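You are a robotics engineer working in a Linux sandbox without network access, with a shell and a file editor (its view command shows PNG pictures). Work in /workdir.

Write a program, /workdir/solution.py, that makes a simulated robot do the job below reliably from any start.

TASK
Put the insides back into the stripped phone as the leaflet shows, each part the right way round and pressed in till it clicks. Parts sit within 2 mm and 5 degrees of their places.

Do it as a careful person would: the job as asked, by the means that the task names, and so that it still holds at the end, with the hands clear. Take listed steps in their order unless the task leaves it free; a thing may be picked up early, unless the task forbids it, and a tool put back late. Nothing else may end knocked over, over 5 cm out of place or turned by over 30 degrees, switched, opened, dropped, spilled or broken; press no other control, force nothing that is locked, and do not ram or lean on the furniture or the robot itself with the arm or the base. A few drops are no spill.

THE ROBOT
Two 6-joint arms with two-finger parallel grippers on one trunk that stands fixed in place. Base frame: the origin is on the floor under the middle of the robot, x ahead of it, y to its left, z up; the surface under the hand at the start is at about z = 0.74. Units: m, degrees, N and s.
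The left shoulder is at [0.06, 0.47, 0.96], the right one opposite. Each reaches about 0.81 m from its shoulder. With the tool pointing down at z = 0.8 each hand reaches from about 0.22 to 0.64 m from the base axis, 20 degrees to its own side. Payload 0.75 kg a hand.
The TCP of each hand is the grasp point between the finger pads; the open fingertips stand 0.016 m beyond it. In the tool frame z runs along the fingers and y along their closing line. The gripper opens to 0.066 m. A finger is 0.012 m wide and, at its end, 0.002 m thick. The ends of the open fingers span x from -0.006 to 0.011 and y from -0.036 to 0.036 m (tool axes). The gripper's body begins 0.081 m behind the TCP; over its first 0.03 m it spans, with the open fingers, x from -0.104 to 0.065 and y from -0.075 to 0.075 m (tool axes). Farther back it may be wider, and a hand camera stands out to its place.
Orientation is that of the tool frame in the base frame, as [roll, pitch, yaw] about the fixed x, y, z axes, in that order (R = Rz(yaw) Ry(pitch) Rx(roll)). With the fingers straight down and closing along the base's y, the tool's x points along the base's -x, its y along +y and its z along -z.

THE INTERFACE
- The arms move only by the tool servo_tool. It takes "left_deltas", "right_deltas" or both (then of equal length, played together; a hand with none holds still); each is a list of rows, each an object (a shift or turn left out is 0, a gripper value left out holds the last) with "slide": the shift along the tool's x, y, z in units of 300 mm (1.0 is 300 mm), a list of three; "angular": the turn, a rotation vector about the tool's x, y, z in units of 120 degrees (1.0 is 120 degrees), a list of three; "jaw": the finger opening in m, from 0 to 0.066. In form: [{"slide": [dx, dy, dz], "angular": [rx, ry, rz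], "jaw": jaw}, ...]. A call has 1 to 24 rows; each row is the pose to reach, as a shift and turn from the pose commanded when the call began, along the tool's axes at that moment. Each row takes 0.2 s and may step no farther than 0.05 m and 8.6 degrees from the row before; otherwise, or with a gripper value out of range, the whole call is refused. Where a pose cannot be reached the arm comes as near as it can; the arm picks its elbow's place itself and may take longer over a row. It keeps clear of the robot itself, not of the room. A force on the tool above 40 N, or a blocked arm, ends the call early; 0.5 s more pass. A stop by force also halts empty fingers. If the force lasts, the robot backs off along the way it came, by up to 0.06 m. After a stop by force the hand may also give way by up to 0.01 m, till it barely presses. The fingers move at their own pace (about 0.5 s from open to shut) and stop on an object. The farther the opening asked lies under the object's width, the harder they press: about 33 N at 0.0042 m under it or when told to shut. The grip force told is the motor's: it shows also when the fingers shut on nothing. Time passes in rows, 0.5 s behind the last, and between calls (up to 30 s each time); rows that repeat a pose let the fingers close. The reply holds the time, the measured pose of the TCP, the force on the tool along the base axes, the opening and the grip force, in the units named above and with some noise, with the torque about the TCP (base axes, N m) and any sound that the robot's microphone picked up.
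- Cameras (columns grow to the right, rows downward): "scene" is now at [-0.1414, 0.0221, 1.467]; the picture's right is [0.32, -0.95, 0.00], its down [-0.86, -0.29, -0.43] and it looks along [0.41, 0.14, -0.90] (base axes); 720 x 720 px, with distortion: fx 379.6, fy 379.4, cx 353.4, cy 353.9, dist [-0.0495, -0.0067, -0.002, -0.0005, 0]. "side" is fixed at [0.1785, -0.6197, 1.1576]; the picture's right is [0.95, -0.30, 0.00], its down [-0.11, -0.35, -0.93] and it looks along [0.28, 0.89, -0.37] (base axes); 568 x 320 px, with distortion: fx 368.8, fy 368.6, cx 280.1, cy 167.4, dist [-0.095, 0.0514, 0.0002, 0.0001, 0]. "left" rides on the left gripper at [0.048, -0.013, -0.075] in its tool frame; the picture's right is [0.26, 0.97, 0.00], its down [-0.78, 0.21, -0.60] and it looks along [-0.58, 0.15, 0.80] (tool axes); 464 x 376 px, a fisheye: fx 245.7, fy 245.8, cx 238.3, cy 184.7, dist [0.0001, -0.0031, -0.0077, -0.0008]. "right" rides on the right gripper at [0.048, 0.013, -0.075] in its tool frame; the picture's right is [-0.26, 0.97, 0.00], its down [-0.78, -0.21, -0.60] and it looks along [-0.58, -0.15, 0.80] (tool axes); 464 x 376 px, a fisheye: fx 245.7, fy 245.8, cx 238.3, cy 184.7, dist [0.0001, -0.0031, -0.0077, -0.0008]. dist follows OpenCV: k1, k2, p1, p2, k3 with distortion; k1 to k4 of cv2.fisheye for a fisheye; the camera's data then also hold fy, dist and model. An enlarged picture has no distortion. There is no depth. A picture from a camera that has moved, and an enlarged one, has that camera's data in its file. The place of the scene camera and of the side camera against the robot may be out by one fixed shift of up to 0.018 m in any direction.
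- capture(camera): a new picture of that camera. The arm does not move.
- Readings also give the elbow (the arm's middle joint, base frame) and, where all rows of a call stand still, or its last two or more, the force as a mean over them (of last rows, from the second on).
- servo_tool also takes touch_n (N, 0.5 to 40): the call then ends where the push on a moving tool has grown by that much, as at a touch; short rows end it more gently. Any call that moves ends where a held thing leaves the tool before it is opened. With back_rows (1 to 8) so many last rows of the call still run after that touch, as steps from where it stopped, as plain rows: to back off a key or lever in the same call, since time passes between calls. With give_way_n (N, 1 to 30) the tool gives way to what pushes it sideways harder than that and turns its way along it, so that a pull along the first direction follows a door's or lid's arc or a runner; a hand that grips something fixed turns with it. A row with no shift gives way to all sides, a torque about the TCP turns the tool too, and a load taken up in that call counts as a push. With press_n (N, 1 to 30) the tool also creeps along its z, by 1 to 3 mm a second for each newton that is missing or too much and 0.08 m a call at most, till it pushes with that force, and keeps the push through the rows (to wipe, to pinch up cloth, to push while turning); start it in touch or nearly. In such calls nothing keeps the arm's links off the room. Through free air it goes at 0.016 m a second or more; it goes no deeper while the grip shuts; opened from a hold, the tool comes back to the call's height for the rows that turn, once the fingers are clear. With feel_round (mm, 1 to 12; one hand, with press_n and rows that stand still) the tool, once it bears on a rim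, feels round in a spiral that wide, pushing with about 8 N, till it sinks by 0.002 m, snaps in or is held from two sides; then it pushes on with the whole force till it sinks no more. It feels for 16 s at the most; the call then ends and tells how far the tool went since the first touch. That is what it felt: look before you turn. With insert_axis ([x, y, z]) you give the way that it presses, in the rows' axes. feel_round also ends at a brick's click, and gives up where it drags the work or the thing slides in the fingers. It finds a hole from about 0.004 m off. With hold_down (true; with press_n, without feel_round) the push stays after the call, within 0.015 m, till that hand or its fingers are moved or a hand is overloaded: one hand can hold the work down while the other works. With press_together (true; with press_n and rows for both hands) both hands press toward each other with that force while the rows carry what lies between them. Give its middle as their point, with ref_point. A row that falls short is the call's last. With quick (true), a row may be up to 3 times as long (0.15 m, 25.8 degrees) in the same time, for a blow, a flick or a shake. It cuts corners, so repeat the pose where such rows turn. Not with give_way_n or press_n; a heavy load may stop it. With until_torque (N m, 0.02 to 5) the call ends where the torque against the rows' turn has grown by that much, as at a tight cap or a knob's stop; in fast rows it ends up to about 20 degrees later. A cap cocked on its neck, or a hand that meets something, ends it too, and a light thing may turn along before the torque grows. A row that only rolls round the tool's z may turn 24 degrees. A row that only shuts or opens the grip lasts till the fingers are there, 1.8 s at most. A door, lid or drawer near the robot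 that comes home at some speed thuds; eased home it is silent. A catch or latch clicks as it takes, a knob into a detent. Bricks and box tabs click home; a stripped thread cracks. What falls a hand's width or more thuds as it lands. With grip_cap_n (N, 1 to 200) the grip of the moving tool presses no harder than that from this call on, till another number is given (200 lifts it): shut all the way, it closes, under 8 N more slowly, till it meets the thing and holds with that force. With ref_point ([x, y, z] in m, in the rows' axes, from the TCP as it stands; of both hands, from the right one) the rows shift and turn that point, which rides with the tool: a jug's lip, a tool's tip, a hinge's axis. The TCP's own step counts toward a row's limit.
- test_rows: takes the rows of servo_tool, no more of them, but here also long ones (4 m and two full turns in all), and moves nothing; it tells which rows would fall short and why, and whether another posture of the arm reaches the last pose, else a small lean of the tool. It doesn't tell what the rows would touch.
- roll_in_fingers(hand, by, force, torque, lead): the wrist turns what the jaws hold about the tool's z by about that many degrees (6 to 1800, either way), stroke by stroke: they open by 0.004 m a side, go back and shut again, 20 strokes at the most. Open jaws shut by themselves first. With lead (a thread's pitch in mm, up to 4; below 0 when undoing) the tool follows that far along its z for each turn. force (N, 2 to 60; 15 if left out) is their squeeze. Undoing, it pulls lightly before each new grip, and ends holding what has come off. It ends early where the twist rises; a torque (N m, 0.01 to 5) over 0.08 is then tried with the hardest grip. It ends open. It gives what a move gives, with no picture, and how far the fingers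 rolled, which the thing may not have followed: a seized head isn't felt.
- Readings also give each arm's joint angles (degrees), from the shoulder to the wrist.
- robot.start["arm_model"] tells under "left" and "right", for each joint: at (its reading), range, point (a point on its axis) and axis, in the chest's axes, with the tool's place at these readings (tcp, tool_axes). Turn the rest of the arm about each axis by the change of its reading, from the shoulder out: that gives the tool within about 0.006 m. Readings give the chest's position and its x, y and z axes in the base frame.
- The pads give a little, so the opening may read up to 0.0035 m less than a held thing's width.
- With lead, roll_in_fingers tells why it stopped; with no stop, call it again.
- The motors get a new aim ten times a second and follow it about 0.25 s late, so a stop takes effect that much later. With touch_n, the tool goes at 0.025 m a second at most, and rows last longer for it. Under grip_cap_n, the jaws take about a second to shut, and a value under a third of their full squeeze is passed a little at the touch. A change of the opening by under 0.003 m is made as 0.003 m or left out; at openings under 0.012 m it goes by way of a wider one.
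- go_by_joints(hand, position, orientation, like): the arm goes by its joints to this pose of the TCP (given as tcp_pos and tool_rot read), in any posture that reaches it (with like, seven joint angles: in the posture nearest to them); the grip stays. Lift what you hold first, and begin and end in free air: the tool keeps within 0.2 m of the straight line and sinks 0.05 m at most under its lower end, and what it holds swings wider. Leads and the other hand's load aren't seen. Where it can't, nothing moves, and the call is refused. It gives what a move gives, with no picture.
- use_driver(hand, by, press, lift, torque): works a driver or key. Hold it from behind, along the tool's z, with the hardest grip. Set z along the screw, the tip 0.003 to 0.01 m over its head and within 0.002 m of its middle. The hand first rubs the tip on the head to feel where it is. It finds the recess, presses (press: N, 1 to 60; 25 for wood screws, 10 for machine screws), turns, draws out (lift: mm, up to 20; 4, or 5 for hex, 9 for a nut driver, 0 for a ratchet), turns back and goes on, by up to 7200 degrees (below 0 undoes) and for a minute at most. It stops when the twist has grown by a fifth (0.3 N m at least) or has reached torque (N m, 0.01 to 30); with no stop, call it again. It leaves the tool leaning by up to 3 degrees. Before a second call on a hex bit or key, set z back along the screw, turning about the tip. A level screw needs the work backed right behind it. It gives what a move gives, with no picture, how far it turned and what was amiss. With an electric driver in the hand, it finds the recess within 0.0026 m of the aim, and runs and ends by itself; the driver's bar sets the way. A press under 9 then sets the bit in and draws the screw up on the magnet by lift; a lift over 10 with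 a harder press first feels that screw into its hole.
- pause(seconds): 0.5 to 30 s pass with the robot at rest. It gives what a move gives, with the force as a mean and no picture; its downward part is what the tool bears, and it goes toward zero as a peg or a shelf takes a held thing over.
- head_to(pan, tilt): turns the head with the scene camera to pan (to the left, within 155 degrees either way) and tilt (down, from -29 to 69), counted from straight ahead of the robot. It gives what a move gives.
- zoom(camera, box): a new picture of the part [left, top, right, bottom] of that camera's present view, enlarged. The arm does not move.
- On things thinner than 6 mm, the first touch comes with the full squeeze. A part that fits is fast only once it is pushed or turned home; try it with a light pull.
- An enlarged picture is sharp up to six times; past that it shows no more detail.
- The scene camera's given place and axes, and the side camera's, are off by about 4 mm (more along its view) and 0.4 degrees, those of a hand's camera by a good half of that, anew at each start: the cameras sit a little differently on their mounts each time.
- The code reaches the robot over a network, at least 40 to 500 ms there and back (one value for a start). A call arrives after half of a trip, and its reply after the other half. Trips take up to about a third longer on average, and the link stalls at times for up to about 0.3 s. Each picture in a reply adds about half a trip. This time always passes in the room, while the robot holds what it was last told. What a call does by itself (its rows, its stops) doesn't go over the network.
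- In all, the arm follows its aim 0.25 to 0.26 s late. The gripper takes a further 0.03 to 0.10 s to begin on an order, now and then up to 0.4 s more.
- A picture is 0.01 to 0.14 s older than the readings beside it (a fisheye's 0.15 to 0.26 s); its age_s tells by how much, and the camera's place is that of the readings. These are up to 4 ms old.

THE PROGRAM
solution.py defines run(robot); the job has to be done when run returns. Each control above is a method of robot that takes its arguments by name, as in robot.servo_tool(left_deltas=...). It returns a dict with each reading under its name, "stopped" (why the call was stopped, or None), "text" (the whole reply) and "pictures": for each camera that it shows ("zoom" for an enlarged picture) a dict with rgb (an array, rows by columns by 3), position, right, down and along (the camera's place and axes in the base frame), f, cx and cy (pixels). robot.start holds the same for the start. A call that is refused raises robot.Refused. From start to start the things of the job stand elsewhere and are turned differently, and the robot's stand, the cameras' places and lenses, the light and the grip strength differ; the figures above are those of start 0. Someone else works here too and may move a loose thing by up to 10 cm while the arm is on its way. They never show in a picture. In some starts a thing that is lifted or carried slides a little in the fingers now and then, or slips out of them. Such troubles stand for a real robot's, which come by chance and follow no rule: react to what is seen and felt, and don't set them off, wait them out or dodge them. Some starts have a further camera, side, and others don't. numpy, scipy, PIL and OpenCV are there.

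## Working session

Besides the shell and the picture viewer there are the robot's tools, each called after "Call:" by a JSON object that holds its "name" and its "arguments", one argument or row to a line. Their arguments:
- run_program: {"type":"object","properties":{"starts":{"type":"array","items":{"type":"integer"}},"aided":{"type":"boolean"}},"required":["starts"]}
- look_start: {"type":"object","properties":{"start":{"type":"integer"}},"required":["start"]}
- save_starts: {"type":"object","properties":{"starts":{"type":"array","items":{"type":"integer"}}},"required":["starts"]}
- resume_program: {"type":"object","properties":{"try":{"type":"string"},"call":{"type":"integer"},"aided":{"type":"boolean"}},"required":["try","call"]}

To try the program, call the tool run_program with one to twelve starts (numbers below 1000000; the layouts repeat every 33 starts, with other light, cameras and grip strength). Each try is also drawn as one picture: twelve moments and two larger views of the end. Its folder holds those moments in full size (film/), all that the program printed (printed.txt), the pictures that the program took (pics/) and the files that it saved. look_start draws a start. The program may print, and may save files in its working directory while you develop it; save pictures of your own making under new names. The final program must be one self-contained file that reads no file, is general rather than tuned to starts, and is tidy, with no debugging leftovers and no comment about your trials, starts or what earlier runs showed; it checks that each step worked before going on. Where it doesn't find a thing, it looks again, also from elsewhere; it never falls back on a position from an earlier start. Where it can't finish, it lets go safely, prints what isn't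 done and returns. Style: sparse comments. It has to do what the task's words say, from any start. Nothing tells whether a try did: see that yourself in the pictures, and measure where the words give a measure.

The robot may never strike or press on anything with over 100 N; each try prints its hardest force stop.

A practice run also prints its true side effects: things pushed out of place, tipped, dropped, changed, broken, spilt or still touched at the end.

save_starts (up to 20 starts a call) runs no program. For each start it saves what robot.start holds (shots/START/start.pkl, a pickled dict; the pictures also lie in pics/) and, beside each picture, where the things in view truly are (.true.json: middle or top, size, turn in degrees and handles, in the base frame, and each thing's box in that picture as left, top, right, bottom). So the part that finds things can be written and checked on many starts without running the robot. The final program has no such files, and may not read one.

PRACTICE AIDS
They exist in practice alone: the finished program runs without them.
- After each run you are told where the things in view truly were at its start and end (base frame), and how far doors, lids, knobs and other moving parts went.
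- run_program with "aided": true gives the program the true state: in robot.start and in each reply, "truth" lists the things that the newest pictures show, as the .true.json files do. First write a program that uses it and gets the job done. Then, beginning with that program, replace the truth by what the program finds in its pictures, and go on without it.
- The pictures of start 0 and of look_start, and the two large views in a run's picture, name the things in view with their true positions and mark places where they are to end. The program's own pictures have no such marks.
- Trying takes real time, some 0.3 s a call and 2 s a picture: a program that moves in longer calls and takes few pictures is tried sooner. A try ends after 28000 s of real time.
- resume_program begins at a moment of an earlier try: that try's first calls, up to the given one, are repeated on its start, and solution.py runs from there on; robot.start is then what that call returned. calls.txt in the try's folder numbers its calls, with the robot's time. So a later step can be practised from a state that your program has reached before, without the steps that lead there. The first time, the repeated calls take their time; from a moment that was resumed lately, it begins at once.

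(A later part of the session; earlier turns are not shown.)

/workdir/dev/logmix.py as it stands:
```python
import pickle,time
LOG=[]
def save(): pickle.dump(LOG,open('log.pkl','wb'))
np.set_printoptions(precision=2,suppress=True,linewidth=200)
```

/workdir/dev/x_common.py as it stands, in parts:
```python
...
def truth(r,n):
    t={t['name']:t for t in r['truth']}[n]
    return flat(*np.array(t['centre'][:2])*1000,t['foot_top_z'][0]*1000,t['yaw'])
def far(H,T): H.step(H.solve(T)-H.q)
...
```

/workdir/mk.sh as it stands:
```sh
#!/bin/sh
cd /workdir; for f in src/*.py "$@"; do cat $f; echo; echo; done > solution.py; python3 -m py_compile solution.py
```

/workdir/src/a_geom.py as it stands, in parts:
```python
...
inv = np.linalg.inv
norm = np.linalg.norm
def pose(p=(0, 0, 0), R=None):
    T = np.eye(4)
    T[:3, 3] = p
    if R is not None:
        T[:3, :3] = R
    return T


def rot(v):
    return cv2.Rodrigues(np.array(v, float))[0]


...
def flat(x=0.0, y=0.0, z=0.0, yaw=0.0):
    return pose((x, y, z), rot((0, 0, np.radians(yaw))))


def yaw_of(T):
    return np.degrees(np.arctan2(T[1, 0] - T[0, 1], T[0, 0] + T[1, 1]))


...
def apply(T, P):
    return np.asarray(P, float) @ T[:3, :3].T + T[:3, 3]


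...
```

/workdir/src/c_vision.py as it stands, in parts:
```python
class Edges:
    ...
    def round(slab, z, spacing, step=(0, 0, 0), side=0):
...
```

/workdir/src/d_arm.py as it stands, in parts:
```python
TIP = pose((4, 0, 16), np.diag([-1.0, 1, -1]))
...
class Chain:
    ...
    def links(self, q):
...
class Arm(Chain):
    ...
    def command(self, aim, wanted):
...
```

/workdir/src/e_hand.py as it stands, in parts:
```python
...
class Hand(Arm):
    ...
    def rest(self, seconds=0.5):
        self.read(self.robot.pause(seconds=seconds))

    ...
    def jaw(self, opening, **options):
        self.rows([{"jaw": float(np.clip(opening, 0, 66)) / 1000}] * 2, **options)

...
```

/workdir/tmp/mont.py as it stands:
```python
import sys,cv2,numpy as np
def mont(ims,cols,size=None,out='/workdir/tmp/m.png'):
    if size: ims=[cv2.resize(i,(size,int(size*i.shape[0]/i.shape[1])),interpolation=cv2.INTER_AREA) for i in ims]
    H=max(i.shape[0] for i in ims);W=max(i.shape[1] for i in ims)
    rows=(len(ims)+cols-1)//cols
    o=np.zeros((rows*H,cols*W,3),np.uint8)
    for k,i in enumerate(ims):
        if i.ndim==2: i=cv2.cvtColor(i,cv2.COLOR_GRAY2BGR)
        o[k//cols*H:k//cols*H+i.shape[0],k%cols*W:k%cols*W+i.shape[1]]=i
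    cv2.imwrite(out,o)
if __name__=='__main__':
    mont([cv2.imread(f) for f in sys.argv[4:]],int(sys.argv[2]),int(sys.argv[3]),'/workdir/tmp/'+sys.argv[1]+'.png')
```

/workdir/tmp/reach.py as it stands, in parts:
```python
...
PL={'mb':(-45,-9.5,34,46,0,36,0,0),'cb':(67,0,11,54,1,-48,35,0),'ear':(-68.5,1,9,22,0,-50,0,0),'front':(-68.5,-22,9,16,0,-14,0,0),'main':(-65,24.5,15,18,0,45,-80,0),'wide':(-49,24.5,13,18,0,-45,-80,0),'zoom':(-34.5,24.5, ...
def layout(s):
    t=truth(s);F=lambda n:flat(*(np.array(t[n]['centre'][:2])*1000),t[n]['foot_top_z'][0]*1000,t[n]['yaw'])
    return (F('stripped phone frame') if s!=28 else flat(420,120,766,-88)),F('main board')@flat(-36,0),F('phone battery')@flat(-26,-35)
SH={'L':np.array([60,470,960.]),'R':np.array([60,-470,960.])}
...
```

View /workdir/start0/pics/000_scene.png

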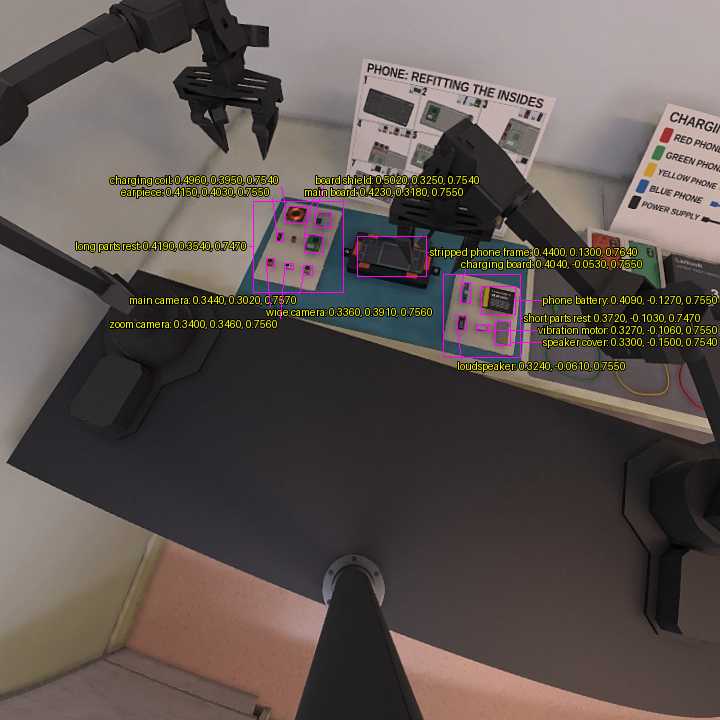

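```bash
cd /workdir && cat tmp/lay.py tmp/reach.py; ls runs/021_start0 | head -80; cat runs/021_start0/printed.txt | cut -c1-220
```

```text
import json,glob,pickle,numpy as np
def truth(s):
    t={}
    for f in glob.glob(f'/workdir/shots/{s}/pics/*.true.json'):
        for th in json.load(open(f))['things']:
            if th['name'] not in t or 'size' in th: t[th['name']]=th
    return t
if __name__=='__main__':
  rel={}
  for s in range(33):
    t=truth(s)
    d=pickle.load(open(f'shots/{s}/start.pkl','rb'))
    o=f'{s:2d} '
    for n in ['stripped phone frame','long parts rest','short parts rest']:
        th=t.get(n)
        o+=f" {th['centre']} {th.get('yaw')}" if th else ' none'
    print(o,len(t),d['left_tcp_pos'],d['right_tcp_pos'],d['head pan, tilt'],'side' in d['pictures'],[n for n in t if 'size' not in t[n]])
    for n,th in t.items():
        if 'size' not in th: print('    ',th)
        if 'rest' in n or 'frame' in n or 'yaw' not in th or sum('rest' in k for k in t)<2: continue
        r=min([t[k] for k in t if 'rest' in k],key=lambda r:np.hypot(*(np.array(r['centre'])-th['centre'])[:2]))
        a=np.radians(r['yaw']);R=np.array([[np.cos(a),-np.sin(a)],[np.sin(a),np.cos(a)]])
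        rel.setdefault(n,[]).append([*(R.T@(np.array(th['centre'])-r['centre'])[:2]*1000),th['yaw']-r['yaw'],(th['foot_top_z'][1]-th['foot_top_z'][0])*1000,(th['foot_top_z'][0]-r['foot_top_z'][0])*1000])
  for n,v in rel.items(): print(n,len(v),np.mean(v,0).round(2),np.std(v,0).round(2))
from lay import *
exec(open('/workdir/src/a_geom.py').read())
PL={'mb':(-45,-9.5,34,46,0,36,0,0),'cb':(67,0,11,54,1,-48,35,0),'ear':(-68.5,1,9,22,0,-50,0,0),'front':(-68.5,-22,9,16,0,-14,0,0),'main':(-65,24.5,15,18,0,45,-80,0),'wide':(-49,24.5,13,18,0,-45,-80,0),'zoom':(-34.5,24.5,12,18,0,0,-80,90),'ls':(53,-15,13,34,1,-45,-45,0),'motor':(53,19,13,24,1,0,-45,90),'bat':(9.5,0,68,58,1,26,35,0),'shield':(-45,-9.5,32,44,0,36,80,0),'cover':(60,0,25,56,1,44,-45,0),'coil':(9.5,0,46,46,0,-34,80,0)}
def layout(s):
    t=truth(s);F=lambda n:flat(*(np.array(t[n]['centre'][:2])*1000),t[n]['foot_top_z'][0]*1000,t[n]['yaw'])
    return (F('stripped phone frame') if s!=28 else flat(420,120,766,-88)),F('main board')@flat(-36,0),F('phone battery')@flat(-26,-35)
SH={'L':np.array([60,470,960.]),'R':np.array([60,-470,960.])}
def need(h,T,ax,off,lim):
    d=np.array([0,-1,0.]) if ax=='x' else np.array([-1. if h=='L' else 1,0,0])
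    for t in range(0,90):
        w=apply(T,d*(off+218*np.sin(np.radians(t)))+[0,0,5+218*np.cos(np.radians(t))])
        if norm(w-SH[h])<lim: return t
    return 99
if __name__=='__main__':
  rows=[]
  for s in range(33):
    P,A,B=layout(s);o=f'{s:2d} {P[0,3]:.0f},{P[1,3]:3.0f}'
    for n in ('mb','zoom','bat','motor','cb'):
        x,y,w,l=PL[n][:4];T=P@flat(x,y)
        o+=f' |{n} {norm((T[:3,3]-SH["L"])[:2]):.0f} '+' '.join(f'{need(h,T,ax,(l if ax=="x" else w)/2-5,590):2d}' for h in 'LR' for ax in 'xy')
    rows.append((norm((P[:3,3]-SH['L'])[:2]),o))
  for _,o in sorted(rows)[::2]+sorted(rows)[-6::2]: print(o)
calls.txt
d000.png
d001.png
d002.png
d003.png
d004.png
d005.png
d006.png
d007.png
d008.png
d009.png
d010.png
d011.png
d012.png
d013.png
d014.png
d015.png
d016.png
d017.png
d018.png
d019.png
d020.png
d021.png
d022.png
d023.png
d024.png
d025.png
d026.png
d027.png
d028.png
d029.png
d030.png
d031.png
d032.png
d033.png
d034.png
d035.png
d036.png
d037.png
d038.png
d039.png
d040.png
d041.png
d042.png
d043.png
d044.png
d045.png
d046.png
d047.png
d048.png
d049.png
d050.png
d051.png
film
film.png
log.pkl
pics
printed.txt
solution.py
##### main board (0, 0)
held [-0.23  0.05  0.15  0.08 -0.41  0.13]
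  part in pocket [ 0.02  0.38  5.99  0.54 -0.42  0.1 ]
  == released [ 0.17 -0.46  5.23 -0.4  -0.89 -0.03]
  == up [ 0.22 -0.58  5.47 -1.04 -0.02  0.17]
press 4 [-1.77, 1.63, 6.7] [1.15 1.16 8.02] []
press 10 [-2.4, 2.66, 9.98] [1.38 1.47 8.02] []
press 20 [-6.45, 6.92, 21.87] [1.4  1.7  7.92] []
press 30 [-10.28, 10.43, 30.35] [1.42 2.23 7.62] []
  == end [-0.11 -0.06  3.76  0.28 -0.18 -0.13]
##### main camera (0, 0)
held [-0.25  0.11  0.12 -2.1   0.49  0.22]
  part in pocket [ 0.12  0.17  6.09  0.14 -0.06  0.12]
  == released [ 0.4  -0.65  5.16 -0.08 -2.36 -0.14]
  == up [ 0.4  -0.58  5.13  0.04 -2.64 -0.11]
press 4 [0.25, -0.14, 4.28] [ 2.29  3.65 10.73] []
press 10 [-2.13, 1.52, 10.09] [ 2.65  4.01 10.34] []
press 20 [-7.43, 5.01, 21.66] [2.06 3.63 9.9 ] ['heard: snap']
press 30 [-11.6, 8.47, 30.21] [2.19 3.85 9.81] []
  == end [ 0.3   0.07  3.2   2.1  -2.61  0.02]
##### wide camera (0, -0.9)
held [ 0.16  0.12  0.18 -0.75  1.06  0.62]
  part in pocket [ 0.47  0.46  5.56 -1.58  0.91 -0.42]
  == released [ 0.53 -1.27  6.74 -2.18  4.31  1.01]
  == up [ 0.48 -0.56  5.51 -2.56 -1.52 -2.96]
press 4 [0.51, -0.4, 3.67] [ 3.11  3.7  10.1 ] []
press 10 [-2.4, 1.82, 10.33] [3.38 4.33 9.8 ] []
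press 20 [-6.97, 5.64, 21.39] [3.33 5.06 9.4 ] []
press 30 [-12.19, 9.24, 29.18] [3.57 5.29 9.29] []
  == end [-0.05 -0.52  4.8   1.15 -0.75 -2.91]
##### zoom camera (1.5, 0)
held [-0.24  0.14  0.36  2.53 -0.67  0.25]
ph12 0.74 177 [ 0.38  0.62  0.17 -0.82 -0.1   0.07]
ph8.5 0.74 168 [-0.2   0.11 -0.37  0.07  0.25  0.03]
   settle 24 [-0.07 -0.26 -0.02 -0.13  0.34 -0.32]
  part in pocket [ 0.79 -0.21  6.01  0.75  0.22  0.57]
released 0.66 166 [ 0.04 -0.79 -0.97  2.17  0.5   0.39]
  == released [ 0.59 -0.08  4.76 -1.   -0.01 -0.02]
up 0.74 201 [-0.5  -0.47  0.2   0.5  -0.46  0.12]
  == up [ 0.21  0.09  4.23 -1.48 -0.06  4.43]
press 4 [-2.9, 2.1, 4.08] [ 3.29  5.03 10.58] []
press 10 [-3.8, 3.28, 10.2] [ 3.64  5.56 10.48] []
press 20 [-9.22, 7.14, 20.67] [3.77 6.27 9.27] ['heard: snap']
press 30 [-14.05, 11.04, 29.94] [3.88 6.58 9.17] []
  == end [ 0.06 -0.04  2.98  0.97  0.95  2.96]
```

```bash
cd /workdir/tmp && cat > r2.py <<'E'
from reach import *
rows=[]
for s in range(33):
    P,A,B=layout(s)
    d=lambda T,h:norm((T[:3,3]-SH[h])[:2])
    o=f'{s:2d} P {P[0,3]:.0f},{P[1,3]:3.0f},{P[2,3]:.0f} y{yaw_of(P):.0f} | L: mb {d(P@flat(-45,-9.5),"L"):.0f} zoom {d(P@flat(-34.5,24.5),"L"):.0f} bat {d(P@flat(9.5,0),"L"):.0f} motor {d(P@flat(53,19),"L"):.0f} cb {d(P@flat(67,0),"L"):.0f} | R: bat {d(P@flat(9.5,0),"R"):.0f} motor {d(P@flat(53,19),"R"):.0f} cb {d(P@flat(67,0),"R"):.0f}'
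    o+=' | Lrest '+'%.0f-%.0f'%(min(d(A@flat(*v[5:7]),'L') for v in PL.values() if not v[4]),max(d(A@flat(*v[5:7]),'L') for v in PL.values() if not v[4]))
    for h in 'RL': o+=f' S{h} '+'%.0f-%.0f'%(min(d(B@flat(*v[5:7]),h) for v in PL.values() if v[4]),max(d(B@flat(*v[5:7]),h) for v in PL.values() if v[4]))
    rows.append((d(P@flat(53,19),"L"),o))
for _,o in sorted(rows): print(o)
E
python3 r2.py; python3 - <<'E'
import pickle
s=pickle.load(open('/workdir/shots/0/start.pkl','rb'))
print(s['arm_model']['left'])
E
```

```text
 4 P 383,117,760 y-85 | L: mb 437 zoom 468 bat 486 motor 532 cb 533 | R: bat 662 motor 638 cb 615 | Lrest 234-413 SR 425-546 SL 598-694
17 P 362, 92,761 y-95 | L: mb 445 zoom 478 bat 491 motor 536 cb 534 | R: bat 629 motor 598 cb 577 | Lrest 258-436 SR 384-504 SL 567-666
22 P 403,123,763 y-87 | L: mb 449 zoom 480 bat 495 motor 541 cb 540 | R: bat 677 motor 653 cb 630 | Lrest 266-445 SR 433-555 SL 597-697
29 P 449,164,771 y-83 | L: mb 457 zoom 490 bat 502 motor 546 cb 545 | R: bat 736 motor 716 cb 693 | Lrest 267-445 SR 485-607 SL 562-666
26 P 419,125,766 y-88 | L: mb 460 zoom 492 bat 505 motor 550 cb 548 | R: bat 687 motor 662 cb 640 | Lrest 278-457 SR 454-574 SL 596-690
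28 P 420,120,766 y-88 | L: mb 464 zoom 496 bat 509 motor 554 cb 552 | R: bat 683 motor 659 cb 636 | Lrest 271-449 SR 438-560 SL 574-675
 0 P 440,130,760 y-86 | L: mb 472 zoom 504 bat 517 motor 562 cb 560 | R: bat 703 motor 680 cb 657 | Lrest 287-466 SR 419-540 SL 594-692
23 P 411, 92,768 y-90 | L: mb 477 zoom 509 bat 523 motor 568 cb 567 | R: bat 655 motor 629 cb 607 | Lrest 261-438 SR 414-535 SL 592-695
 8 P 425,106,752 y-86 | L: mb 476 zoom 507 bat 523 motor 568 cb 568 | R: bat 674 motor 652 cb 629 | Lrest 273-452 SR 404-526 SL 591-689
 5 P 475,156,765 y-83 | L: mb 483 zoom 516 bat 527 motor 571 cb 569 | R: bat 744 motor 725 cb 702 | Lrest 287-464 SR 528-645 SL 610-709
 9 P 430, 96,771 y-87 | L: mb 487 zoom 518 bat 533 motor 579 cb 578 | R: bat 669 motor 646 cb 623 | Lrest 275-453 SR 424-544 SL 631-729
15 P 432, 94,769 y-92 | L: mb 492 zoom 525 bat 535 motor 580 cb 577 | R: bat 668 motor 642 cb 619 | Lrest 289-467 SR 401-521 SL 597-701
 2 P 465,126,761 y-85 | L: mb 493 zoom 526 bat 538 motor 583 cb 581 | R: bat 713 motor 693 cb 670 | Lrest 293-472 SR 465-586 SL 593-693
13 P 480,119,762 y-93 | L: mb 514 zoom 548 bat 553 motor 595 cb 590 | R: bat 715 motor 690 cb 668 | Lrest 358-535 SR 453-575 SL 602-707
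20 P 444, 81,767 y-89 | L: mb 508 zoom 540 bat 554 motor 599 cb 597 | R: bat 664 motor 641 cb 619 | Lrest 284-463 SR 415-536 SL 597-699
 6 P 430, 66,766 y-94 | L: mb 511 zoom 543 bat 554 motor 599 cb 596 | R: bat 643 motor 617 cb 595 | Lrest 308-487 SR 397-519 SL 625-729
21 P 503,118,761 y-88 | L: mb 530 zoom 564 bat 572 motor 615 cb 611 | R: bat 729 motor 709 cb 685 | Lrest 336-512 SR 495-616 SL 632-737
14 P 480, 78,758 y-94 | L: mb 540 zoom 573 bat 581 motor 623 cb 619 | R: bat 683 motor 658 cb 636 | Lrest 364-539 SR 458-575 SL 656-755
 3 P 511,100,757 y-89 | L: mb 548 zoom 581 bat 590 motor 633 cb 629 | R: bat 720 motor 700 cb 676 | Lrest 381-559 SR 451-571 SL 637-738
18 P 486, 72,753 y-91 | L: mb 546 zoom 580 bat 589 motor 633 cb 630 | R: bat 682 motor 660 cb 637 | Lrest 358-537 SR 433-555 SL 624-726
31 P 439, 27,762 y-96 | L: mb 546 zoom 579 bat 590 motor 634 cb 631 | R: bat 617 motor 591 cb 569 | Lrest 367-546 SR 353-475 SL 664-767
12 P 532,121,758 y-88 | L: mb 552 zoom 586 bat 593 motor 636 cb 631 | R: bat 749 motor 730 cb 707 | Lrest 362-541 SR 542-662 SL 666-772
24 P 513, 98,771 y-86 | L: mb 549 zoom 582 bat 593 motor 637 cb 634 | R: bat 720 motor 702 cb 679 | Lrest 350-529 SR 504-625 SL 672-778
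10 P 494, 69,759 y-94 | L: mb 556 zoom 590 bat 597 motor 640 cb 635 | R: bat 684 motor 661 cb 638 | Lrest 347-524 SR 432-551 SL 630-737
30 P 562,133,756 y-88 | L: mb 571 zoom 606 bat 610 motor 652 cb 646 | R: bat 778 motor 759 cb 736 | Lrest 407-583 SR 564-681 SL 681-785
 7 P 564,135,758 y-88 | L: mb 572 zoom 606 bat 611 motor 652 cb 646 | R: bat 780 motor 762 cb 739 | Lrest 399-579 SR 555-677 SL 641-748
19 P 508, 65,763 y-91 | L: mb 568 zoom 601 bat 610 motor 654 cb 650 | R: bat 690 motor 670 cb 647 | Lrest 388-567 SR 498-619 SL 706-812
11 P 536, 77,753 y-90 | L: mb 582 zoom 616 bat 623 motor 666 cb 662 | R: bat 718 motor 699 cb 676 | Lrest 405-580 SR 521-636 SL 713-816
25 P 532, 61,764 y-94 | L: mb 591 zoom 625 bat 630 motor 672 cb 667 | R: bat 703 motor 682 cb 659 | Lrest 430-609 SR 454-575 SL 689-794
32 P 550, 74,757 y-90 | L: mb 595 zoom 629 bat 636 motor 679 cb 674 | R: bat 725 motor 707 cb 684 | Lrest 399-576 SR 471-593 SL 660-765
27 P 604,106,756 y-88 | L: mb 621 zoom 656 bat 660 motor 702 cb 696 | R: bat 786 motor 770 cb 747 | Lrest 450-628 SR 564-686 SL 683-790
 1 P 531, 13,768 y-96 | L: mb 622 zoom 656 bat 662 motor 705 cb 700 | R: bat 667 motor 647 cb 623 | Lrest 458-636 SR 473-593 SL 729-836
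16 P 620, 68,756 y-90 | L: mb 656 zoom 690 bat 695 motor 736 cb 730 | R: bat 770 motor 755 cb 732 | Lrest 470-649 SR 546-667 SL 729-836
{'at': [19.59, -13.33, 0.01, 103.97, 0.0, 89.91, 19.51], 'range': [[-175.0, 175.0], [-104.0, 70.0], [0.0, 0.0], [2.0, 178.0], [-175.0, 175.0], [-105.0, 126.0], [-175.0, 175.0]], 'point': [[0.06, 0.47, -0.048], [0.06, 0.47, 0.0], [0.06, 0.47, 0.0], [0.0494, 0.4738, 0.3056], [0.2379, 0.4067, 0.3034], [0.3321, 0.3732, 0.3023], [0.3311, 0.3735, 0.1976]], 'axis': [[0.0, 0.0, -1.0], [0.3353, 0.9421, 0.0], [0.0, 0.0, 0.0], [0.3353, 0.9421, 0.0], [-0.942, 0.3353, 0.0112], [0.3353, 0.9421, 0.0], [0.009, -0.0032, 1.0]], 'slides': [False, False, False, False, False, False, False], 'tcp': [0.3303, 0.3738, 0.1026], 'tool_axes': [[-1.0, 0.0006, 0.0082], [0.0006, 1.0, 0.0032], [-0.0082, 0.0032, -1.0]]}
```

```bash
cd /workdir && cat > dev/x2.py <<'E'
def rec(L,tag,q0,t0):
    r0=L.reply;L.rest(1.5);r=L.reply
    F=np.array(r.get('left_mean force',r['left_ft_force']));M=np.array(r['left_moment'])
    T,ax,pt=L.links(L.q);tcp=(T@inv(TIP))[:3,3]
    tau=np.cross(ax,(tcp-pt)/1000)@F+ax@M
    LOG.append(dict(tag=tag,q=L.q,aim=L.aim,tau=tau,F=F))
    print(tag,'lag',np.degrees(L.aim-L.q),'F',F.round(),'dq',np.degrees(L.q-q0)[[1,2,4]],'dtip',(L.tip-t0)[:3,3],r0['stopped'] or '')
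def run(robot):
    L,R=Hand(robot,'left'),Hand(robot,'right')
    far(R,flat(330,-350,980))
    P=truth(robot.start,'stripped phone frame')
    p=apply(P,(10,0,3));d=p-L.shoulder;yaw=np.degrees(np.arctan2(-d[1],-d[0]))
    L.jaw(0)
    for lean in (0,30):
        T=flat(*p,yaw)@pose(R=rot((0,np.radians(lean),0)))
        far(L,flat(z=50)@T);far(L,flat(z=15)@T)
        for i in range(30):
            z=L.tip[2,3];far(L,flat(z=-2)@L.tip)
            if L.tip[2,3]>z-.3: break
        q0,t0,a0=L.q,L.tip,L.q-L.sag+np.radians([0,-.0,0,0,0,0]);print('touch',i,L.tip[:3,3],np.degrees(q0))
        _,ax,pt=L.links(q0)
        dq=np.cross(ax,(t0[:3,3]-pt)/1000)@(0,0,-1.)/np.array([43,265,227,78,37,10.4])
        for F in (5,10,15,20,25,30,40,50,60):
            try: L.command(a0+F*dq,np.zeros(6))
            except robot.Refused as e: print('refused',e);break
            rec(L,f'{lean} {F}',q0,t0)
            if norm(LOG[-1]['F'])>30: break
        L.command(a0,np.zeros(6));rec(L,'back',q0,t0)
        far(L,flat(z=50)@T)
    save()
E
./mk.sh dev/logmix.py dev/x_common.py dev/x2.py
```

```text
(no output)
```

Call:
{"name": "run_program", "arguments": {
  "starts": [0],
  "aided": true
}}

```text
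start 0: the program crashed; ended at 4 s after 2 calls; force stops 0; side effects: none; picture: runs/022_start0/film.png
truly, at the start (base frame, m): main board middle [0.423, 0.318, 0.755], turned -85.0 degrees; charging board middle [0.404, -0.053, 0.755], turned -86.0 degrees; earpiece middle [0.415, 0.403, 0.755], turned -85.0 degrees; front camera middle [0.418, 0.368, 0.756], turned -85.0 degrees; main camera middle [0.344, 0.302, 0.757], turned -85.0 degrees; wide camera middle [0.336, 0.391, 0.756], turned -85.0 degrees; zoom camera middle [0.34, 0.346, 0.756], turned 5.0 degrees; loudspeaker middle [0.324, -0.061, 0.755], turned -86.0 degrees; vibration motor middle [0.327, -0.106, 0.755], turned 4.0 degrees; phone battery middle [0.409, -0.127, 0.755], turned -86.0 degrees; board shield middle [0.502, 0.325, 0.754], turned -85.0 degrees; speaker cover middle [0.33, -0.15, 0.754], turned -86.0 degrees; charging coil middle [0.496, 0.395, 0.754], turned -85.0 degrees; stripped phone frame middle [0.44, 0.13, 0.764], turned -86.0 degrees; short parts rest middle [0.372, -0.103, 0.747], turned -86.0 degrees; long parts rest middle [0.419, 0.354, 0.747], turned -85.0 degrees
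truly, at the end (base frame, m): main board middle [0.423, 0.318, 0.755], turned -85.0 degrees; charging board middle [0.404, -0.053, 0.755], turned -86.0 degrees; earpiece middle [0.415, 0.403, 0.755], turned -85.0 degrees; front camera middle [0.418, 0.368, 0.756], turned -85.0 degrees; main camera middle [0.344, 0.302, 0.757], turned -85.0 degrees; wide camera middle [0.336, 0.391, 0.756], turned -85.0 degrees; zoom camera middle [0.34, 0.346, 0.756], turned 5.0 degrees; loudspeaker middle [0.324, -0.061, 0.755], turned -86.0 degrees; vibration motor middle [0.327, -0.106, 0.755], turned 4.0 degrees; phone battery middle [0.409, -0.127, 0.755], turned -86.0 degrees; board shield middle [0.502, 0.325, 0.754], turned -85.0 degrees; speaker cover middle [0.33, -0.15, 0.754], turned -86.0 degrees; charging coil middle [0.496, 0.395, 0.754], turned -85.0 degrees; green lead middle [0.343, -0.308, 0.742]; yellow lead middle [0.354, -0.453, 0.742]; green wide plug middle [0.457, -0.345, 0.745], turned -86.0 degrees
Traceback (most recent call last):
  File "solution.py", line 629, in run
    far(L,flat(z=50)@T);far(L,flat(z=15)@T)
    ~~~^^^^^^^^^^^^^^^^
  File "solution.py", line 595, in far
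    def far(H,T): H.step(H.solve(T)-H.q)
                         ~~~~~~~~~~^~~~
TypeError: unsupported operand type(s) for -: 'NoneType' and 'float'
```

```bash
cd /workdir && sed -i 's/-d\[0\]))$/-d[0]))+12/' dev/x2.py && ./mk.sh dev/logmix.py dev/x_common.py dev/x2.py
```

```text
(no output)
```

Call:
{"name": "run_program", "arguments": {
  "starts": [0],
  "aided": true
}}

```text
start 0: the program ran to its end; ended at 70 s after 56 calls; force stops 0; side effects: none; picture: runs/023_start0/film.png
truly, at the start (base frame, m): main board middle [0.423, 0.318, 0.755], turned -85.0 degrees; charging board middle [0.404, -0.053, 0.755], turned -86.0 degrees; earpiece middle [0.415, 0.403, 0.755], turned -85.0 degrees; front camera middle [0.418, 0.368, 0.756], turned -85.0 degrees; main camera middle [0.344, 0.302, 0.757], turned -85.0 degrees; wide camera middle [0.336, 0.391, 0.756], turned -85.0 degrees; zoom camera middle [0.34, 0.346, 0.756], turned 5.0 degrees; loudspeaker middle [0.324, -0.061, 0.755], turned -86.0 degrees; vibration motor middle [0.327, -0.106, 0.755], turned 4.0 degrees; phone battery middle [0.409, -0.127, 0.755], turned -86.0 degrees; board shield middle [0.502, 0.325, 0.754], turned -85.0 degrees; speaker cover middle [0.33, -0.15, 0.754], turned -86.0 degrees; charging coil middle [0.496, 0.395, 0.754], turned -85.0 degrees; stripped phone frame middle [0.44, 0.13, 0.764], turned -86.0 degrees; short parts rest middle [0.372, -0.103, 0.747], turned -86.0 degrees; long parts rest middle [0.419, 0.354, 0.747], turned -85.0 degrees
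truly, at the end (base frame, m): main board middle [0.423, 0.318, 0.755], turned -85.0 degrees; charging board middle [0.404, -0.053, 0.755], turned -86.0 degrees; earpiece middle [0.415, 0.403, 0.755], turned -85.0 degrees; front camera middle [0.418, 0.368, 0.756], turned -85.0 degrees; main camera middle [0.344, 0.302, 0.757], turned -85.0 degrees; wide camera middle [0.336, 0.391, 0.756], turned -85.0 degrees; zoom camera middle [0.34, 0.346, 0.756], turned 5.0 degrees; loudspeaker middle [0.324, -0.061, 0.755], turned -86.0 degrees; vibration motor middle [0.327, -0.106, 0.755], turned 4.0 degrees; phone battery middle [0.409, -0.127, 0.755], turned -86.0 degrees; board shield middle [0.502, 0.325, 0.754], turned -85.0 degrees; speaker cover middle [0.33, -0.15, 0.754], turned -86.0 degrees; charging coil middle [0.496, 0.395, 0.754], turned -85.0 degrees; stripped phone frame middle [0.44, 0.129, 0.764], turned -86.0 degrees; long parts rest middle [0.419, 0.354, 0.747], turned -85.0 degrees; short parts rest middle [0.372, -0.103, 0.747], turned -86.0 degrees
touch 7 [440.33 120.77 763.42] [  42.76   44.71   75.82   -0.3    59.26 -167.87]
0 5 lag [ 0.01 -0.66  0.07  0.06 -0.01 -0.01] F [-1.  0.  8.] dq [ 0.02 -0.02  0.02] dtip [-0.02  0.01 -0.1 ] 
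0 10 lag [ 0.    0.    0.21  0.07  0.23 -0.02] F [ 2. -1. 11.] dq [-0.08  0.17 -0.17] dtip [-0.1  0.1  0. ] 
0 15 lag [ 0.01  0.62  0.43  0.09  0.39 -0.02] F [ 5. -4. 15.] dq [-0.14  0.28 -0.3 ] dtip [-0.08  0.18  0.02] 
0 20 lag [-0.01  1.23  0.66  0.17  0.53  0.  ] F [ 4. -3. 17.] dq [-0.19  0.39 -0.4 ] dtip [-0.15  0.27  0.02] 
0 25 lag [-0.01  1.8   0.99  0.19  0.52 -0.05] F [ 4. -3. 19.] dq [-0.2   0.38 -0.36] dtip [-0.16  0.39  0.11] 
0 30 lag [-0.    2.42  1.2   0.17  0.68  0.01] F [ 8. -7. 27.] dq [-0.26  0.5  -0.48] dtip [-0.24  0.47  0.12] 
0 40 lag [0.03 3.53 1.9  0.13 0.65 0.04] F [ 6. -5. 32.] dq [-0.26  0.47 -0.39] dtip [-0.27  0.68  0.22] 
back lag [ 0.03 -0.98 -0.35 -0.04 -0.12  0.02] F [-3.  3.  0.] dq [-0.21  0.07  0.1 ] dtip [-0.11 -0.02  1.6 ] 
touch 7 [439.07 119.62 765.15] [  46.11   33.12  106.93  -37.41   12.9  -129.62]
30 5 lag [ 0.05 -0.58  0.07 -0.15  0.61  0.39] F [ 2. -1.  7.] dq [-0.   -0.01  0.01] dtip [-0.24  0.19 -0.22] 
30 10 lag [-0.08  0.05  0.44 -0.07  0.68  0.19] F [ 3. -4.  9.] dq [-0.07  0.    0.51] dtip [-1.05  1.01 -0.27] 
30 15 lag [-0.16  0.72  0.77  0.3   0.88  0.1 ] F [ 3. -6. 12.] dq [-0.18  0.05  0.86] dtip [-1.44  1.76  0.1 ] 
30 20 lag [-0.23  1.32  1.13  0.56  1.09 -0.21] F [ 5. -7. 14.] dq [-0.23  0.07  1.22] dtip [-1.82  2.55  0.06] 
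30 25 lag [-0.26  1.9   1.52  0.56  1.49 -0.09] F [ 6. -9. 19.] dq [-0.25  0.06  1.38] dtip [-2.03  2.86  0.05] 
30 30 lag [-0.3   2.51  1.86  0.73  1.84 -0.49] F [  8. -11.  22.] dq [-0.3   0.1   1.59] dtip [-2.31  3.42  0.13] 
30 40 lag [-0.32  3.66  2.62  0.57  2.61  0.31] F [ 12. -16.  33.] dq [-0.34  0.1   1.94] dtip [-2.77  4.39 -0.1 ] 
back lag [-0.07 -0.84 -0.4   0.51 -0.26 -0.68] F [-0.  0.  1.] dq [-0.29  0.08  0.32] dtip [-0.28  0.35  1.8 ]
```

```bash
cd /workdir && python3 - <<'E'
import pickle,numpy as np
np.set_printoptions(precision=2,suppress=True,linewidth=200)
L=pickle.load(open('runs/023_start0/log.pkl','rb'))
lag=np.array([l['aim']-l['q'] for l in L]);tau=np.array([l['tau'] for l in L])
for l,t in zip(L,tau): print(l['tag'],t)
for j in range(6):
    k,c=np.polyfit(lag[:,j],-tau[:,j],1);print(j,k,c,np.std(-tau[:,j]-k*lag[:,j]-c))
E
```

```text
0 5 [ 0.18 -4.19 -1.98  0.03  0.   -0.02]
0 10 [-0.29 -6.02 -3.58 -0.13 -0.52  0.  ]
0 15 [ 0.11 -8.57 -5.98  0.03 -1.25 -0.01]
0 20 [-0.2  -9.46 -6.01 -0.06 -0.96  0.  ]
0 25 [ -0.03 -10.83  -6.82   0.03  -1.15   0.03]
0 30 [ -0.13 -15.74 -10.7   -0.1   -2.14  -0.03]
0 40 [ -0.07 -18.17 -11.46   0.02  -1.93   0.03]
back [-0.03  0.5   1.24  0.02  0.68  0.02]
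30 5 [-0.07 -3.91 -3.02 -0.22 -0.9  -0.03]
30 10 [ 0.42 -5.28 -4.43 -0.25 -1.43 -0.01]
30 15 [ 1.08 -7.35 -6.17 -0.34 -2.15 -0.02]
30 20 [ 0.93 -9.11 -8.05 -0.42 -2.69  0.03]
30 25 [  1.43 -11.64  -9.98  -0.52  -3.32   0.02]
30 30 [  1.6  -13.81 -12.07  -0.65  -3.94   0.04]
30 40 [  1.89 -20.79 -17.95  -1.08  -5.76   0.  ]
back [-0.07 -0.18  0.   -0.    0.1   0.  ]
0 306.2576829941258 0.015420284178018984 0.21007849944933324
1 224.97787620811246 4.9383699121828455 1.1322215843176202
2 325.6787043720472 2.028313111070346 0.8906469022531136
3 44.41798507229456 0.04128225930772317 0.22957476962562107
4 124.94384872515953 0.10247329792631023 0.3055060137028284
5 2.3500067488907947 -0.002220636419629076 0.020255181302538134
```

```bash
cd /workdir
python3 tmp/mont.py m 2 600 shots/16/pics/*scene.png shots/17/pics/*scene.png shots/7/pics/*scene.png shots/1/pics/*scene.png
```

```text
(no output)
```

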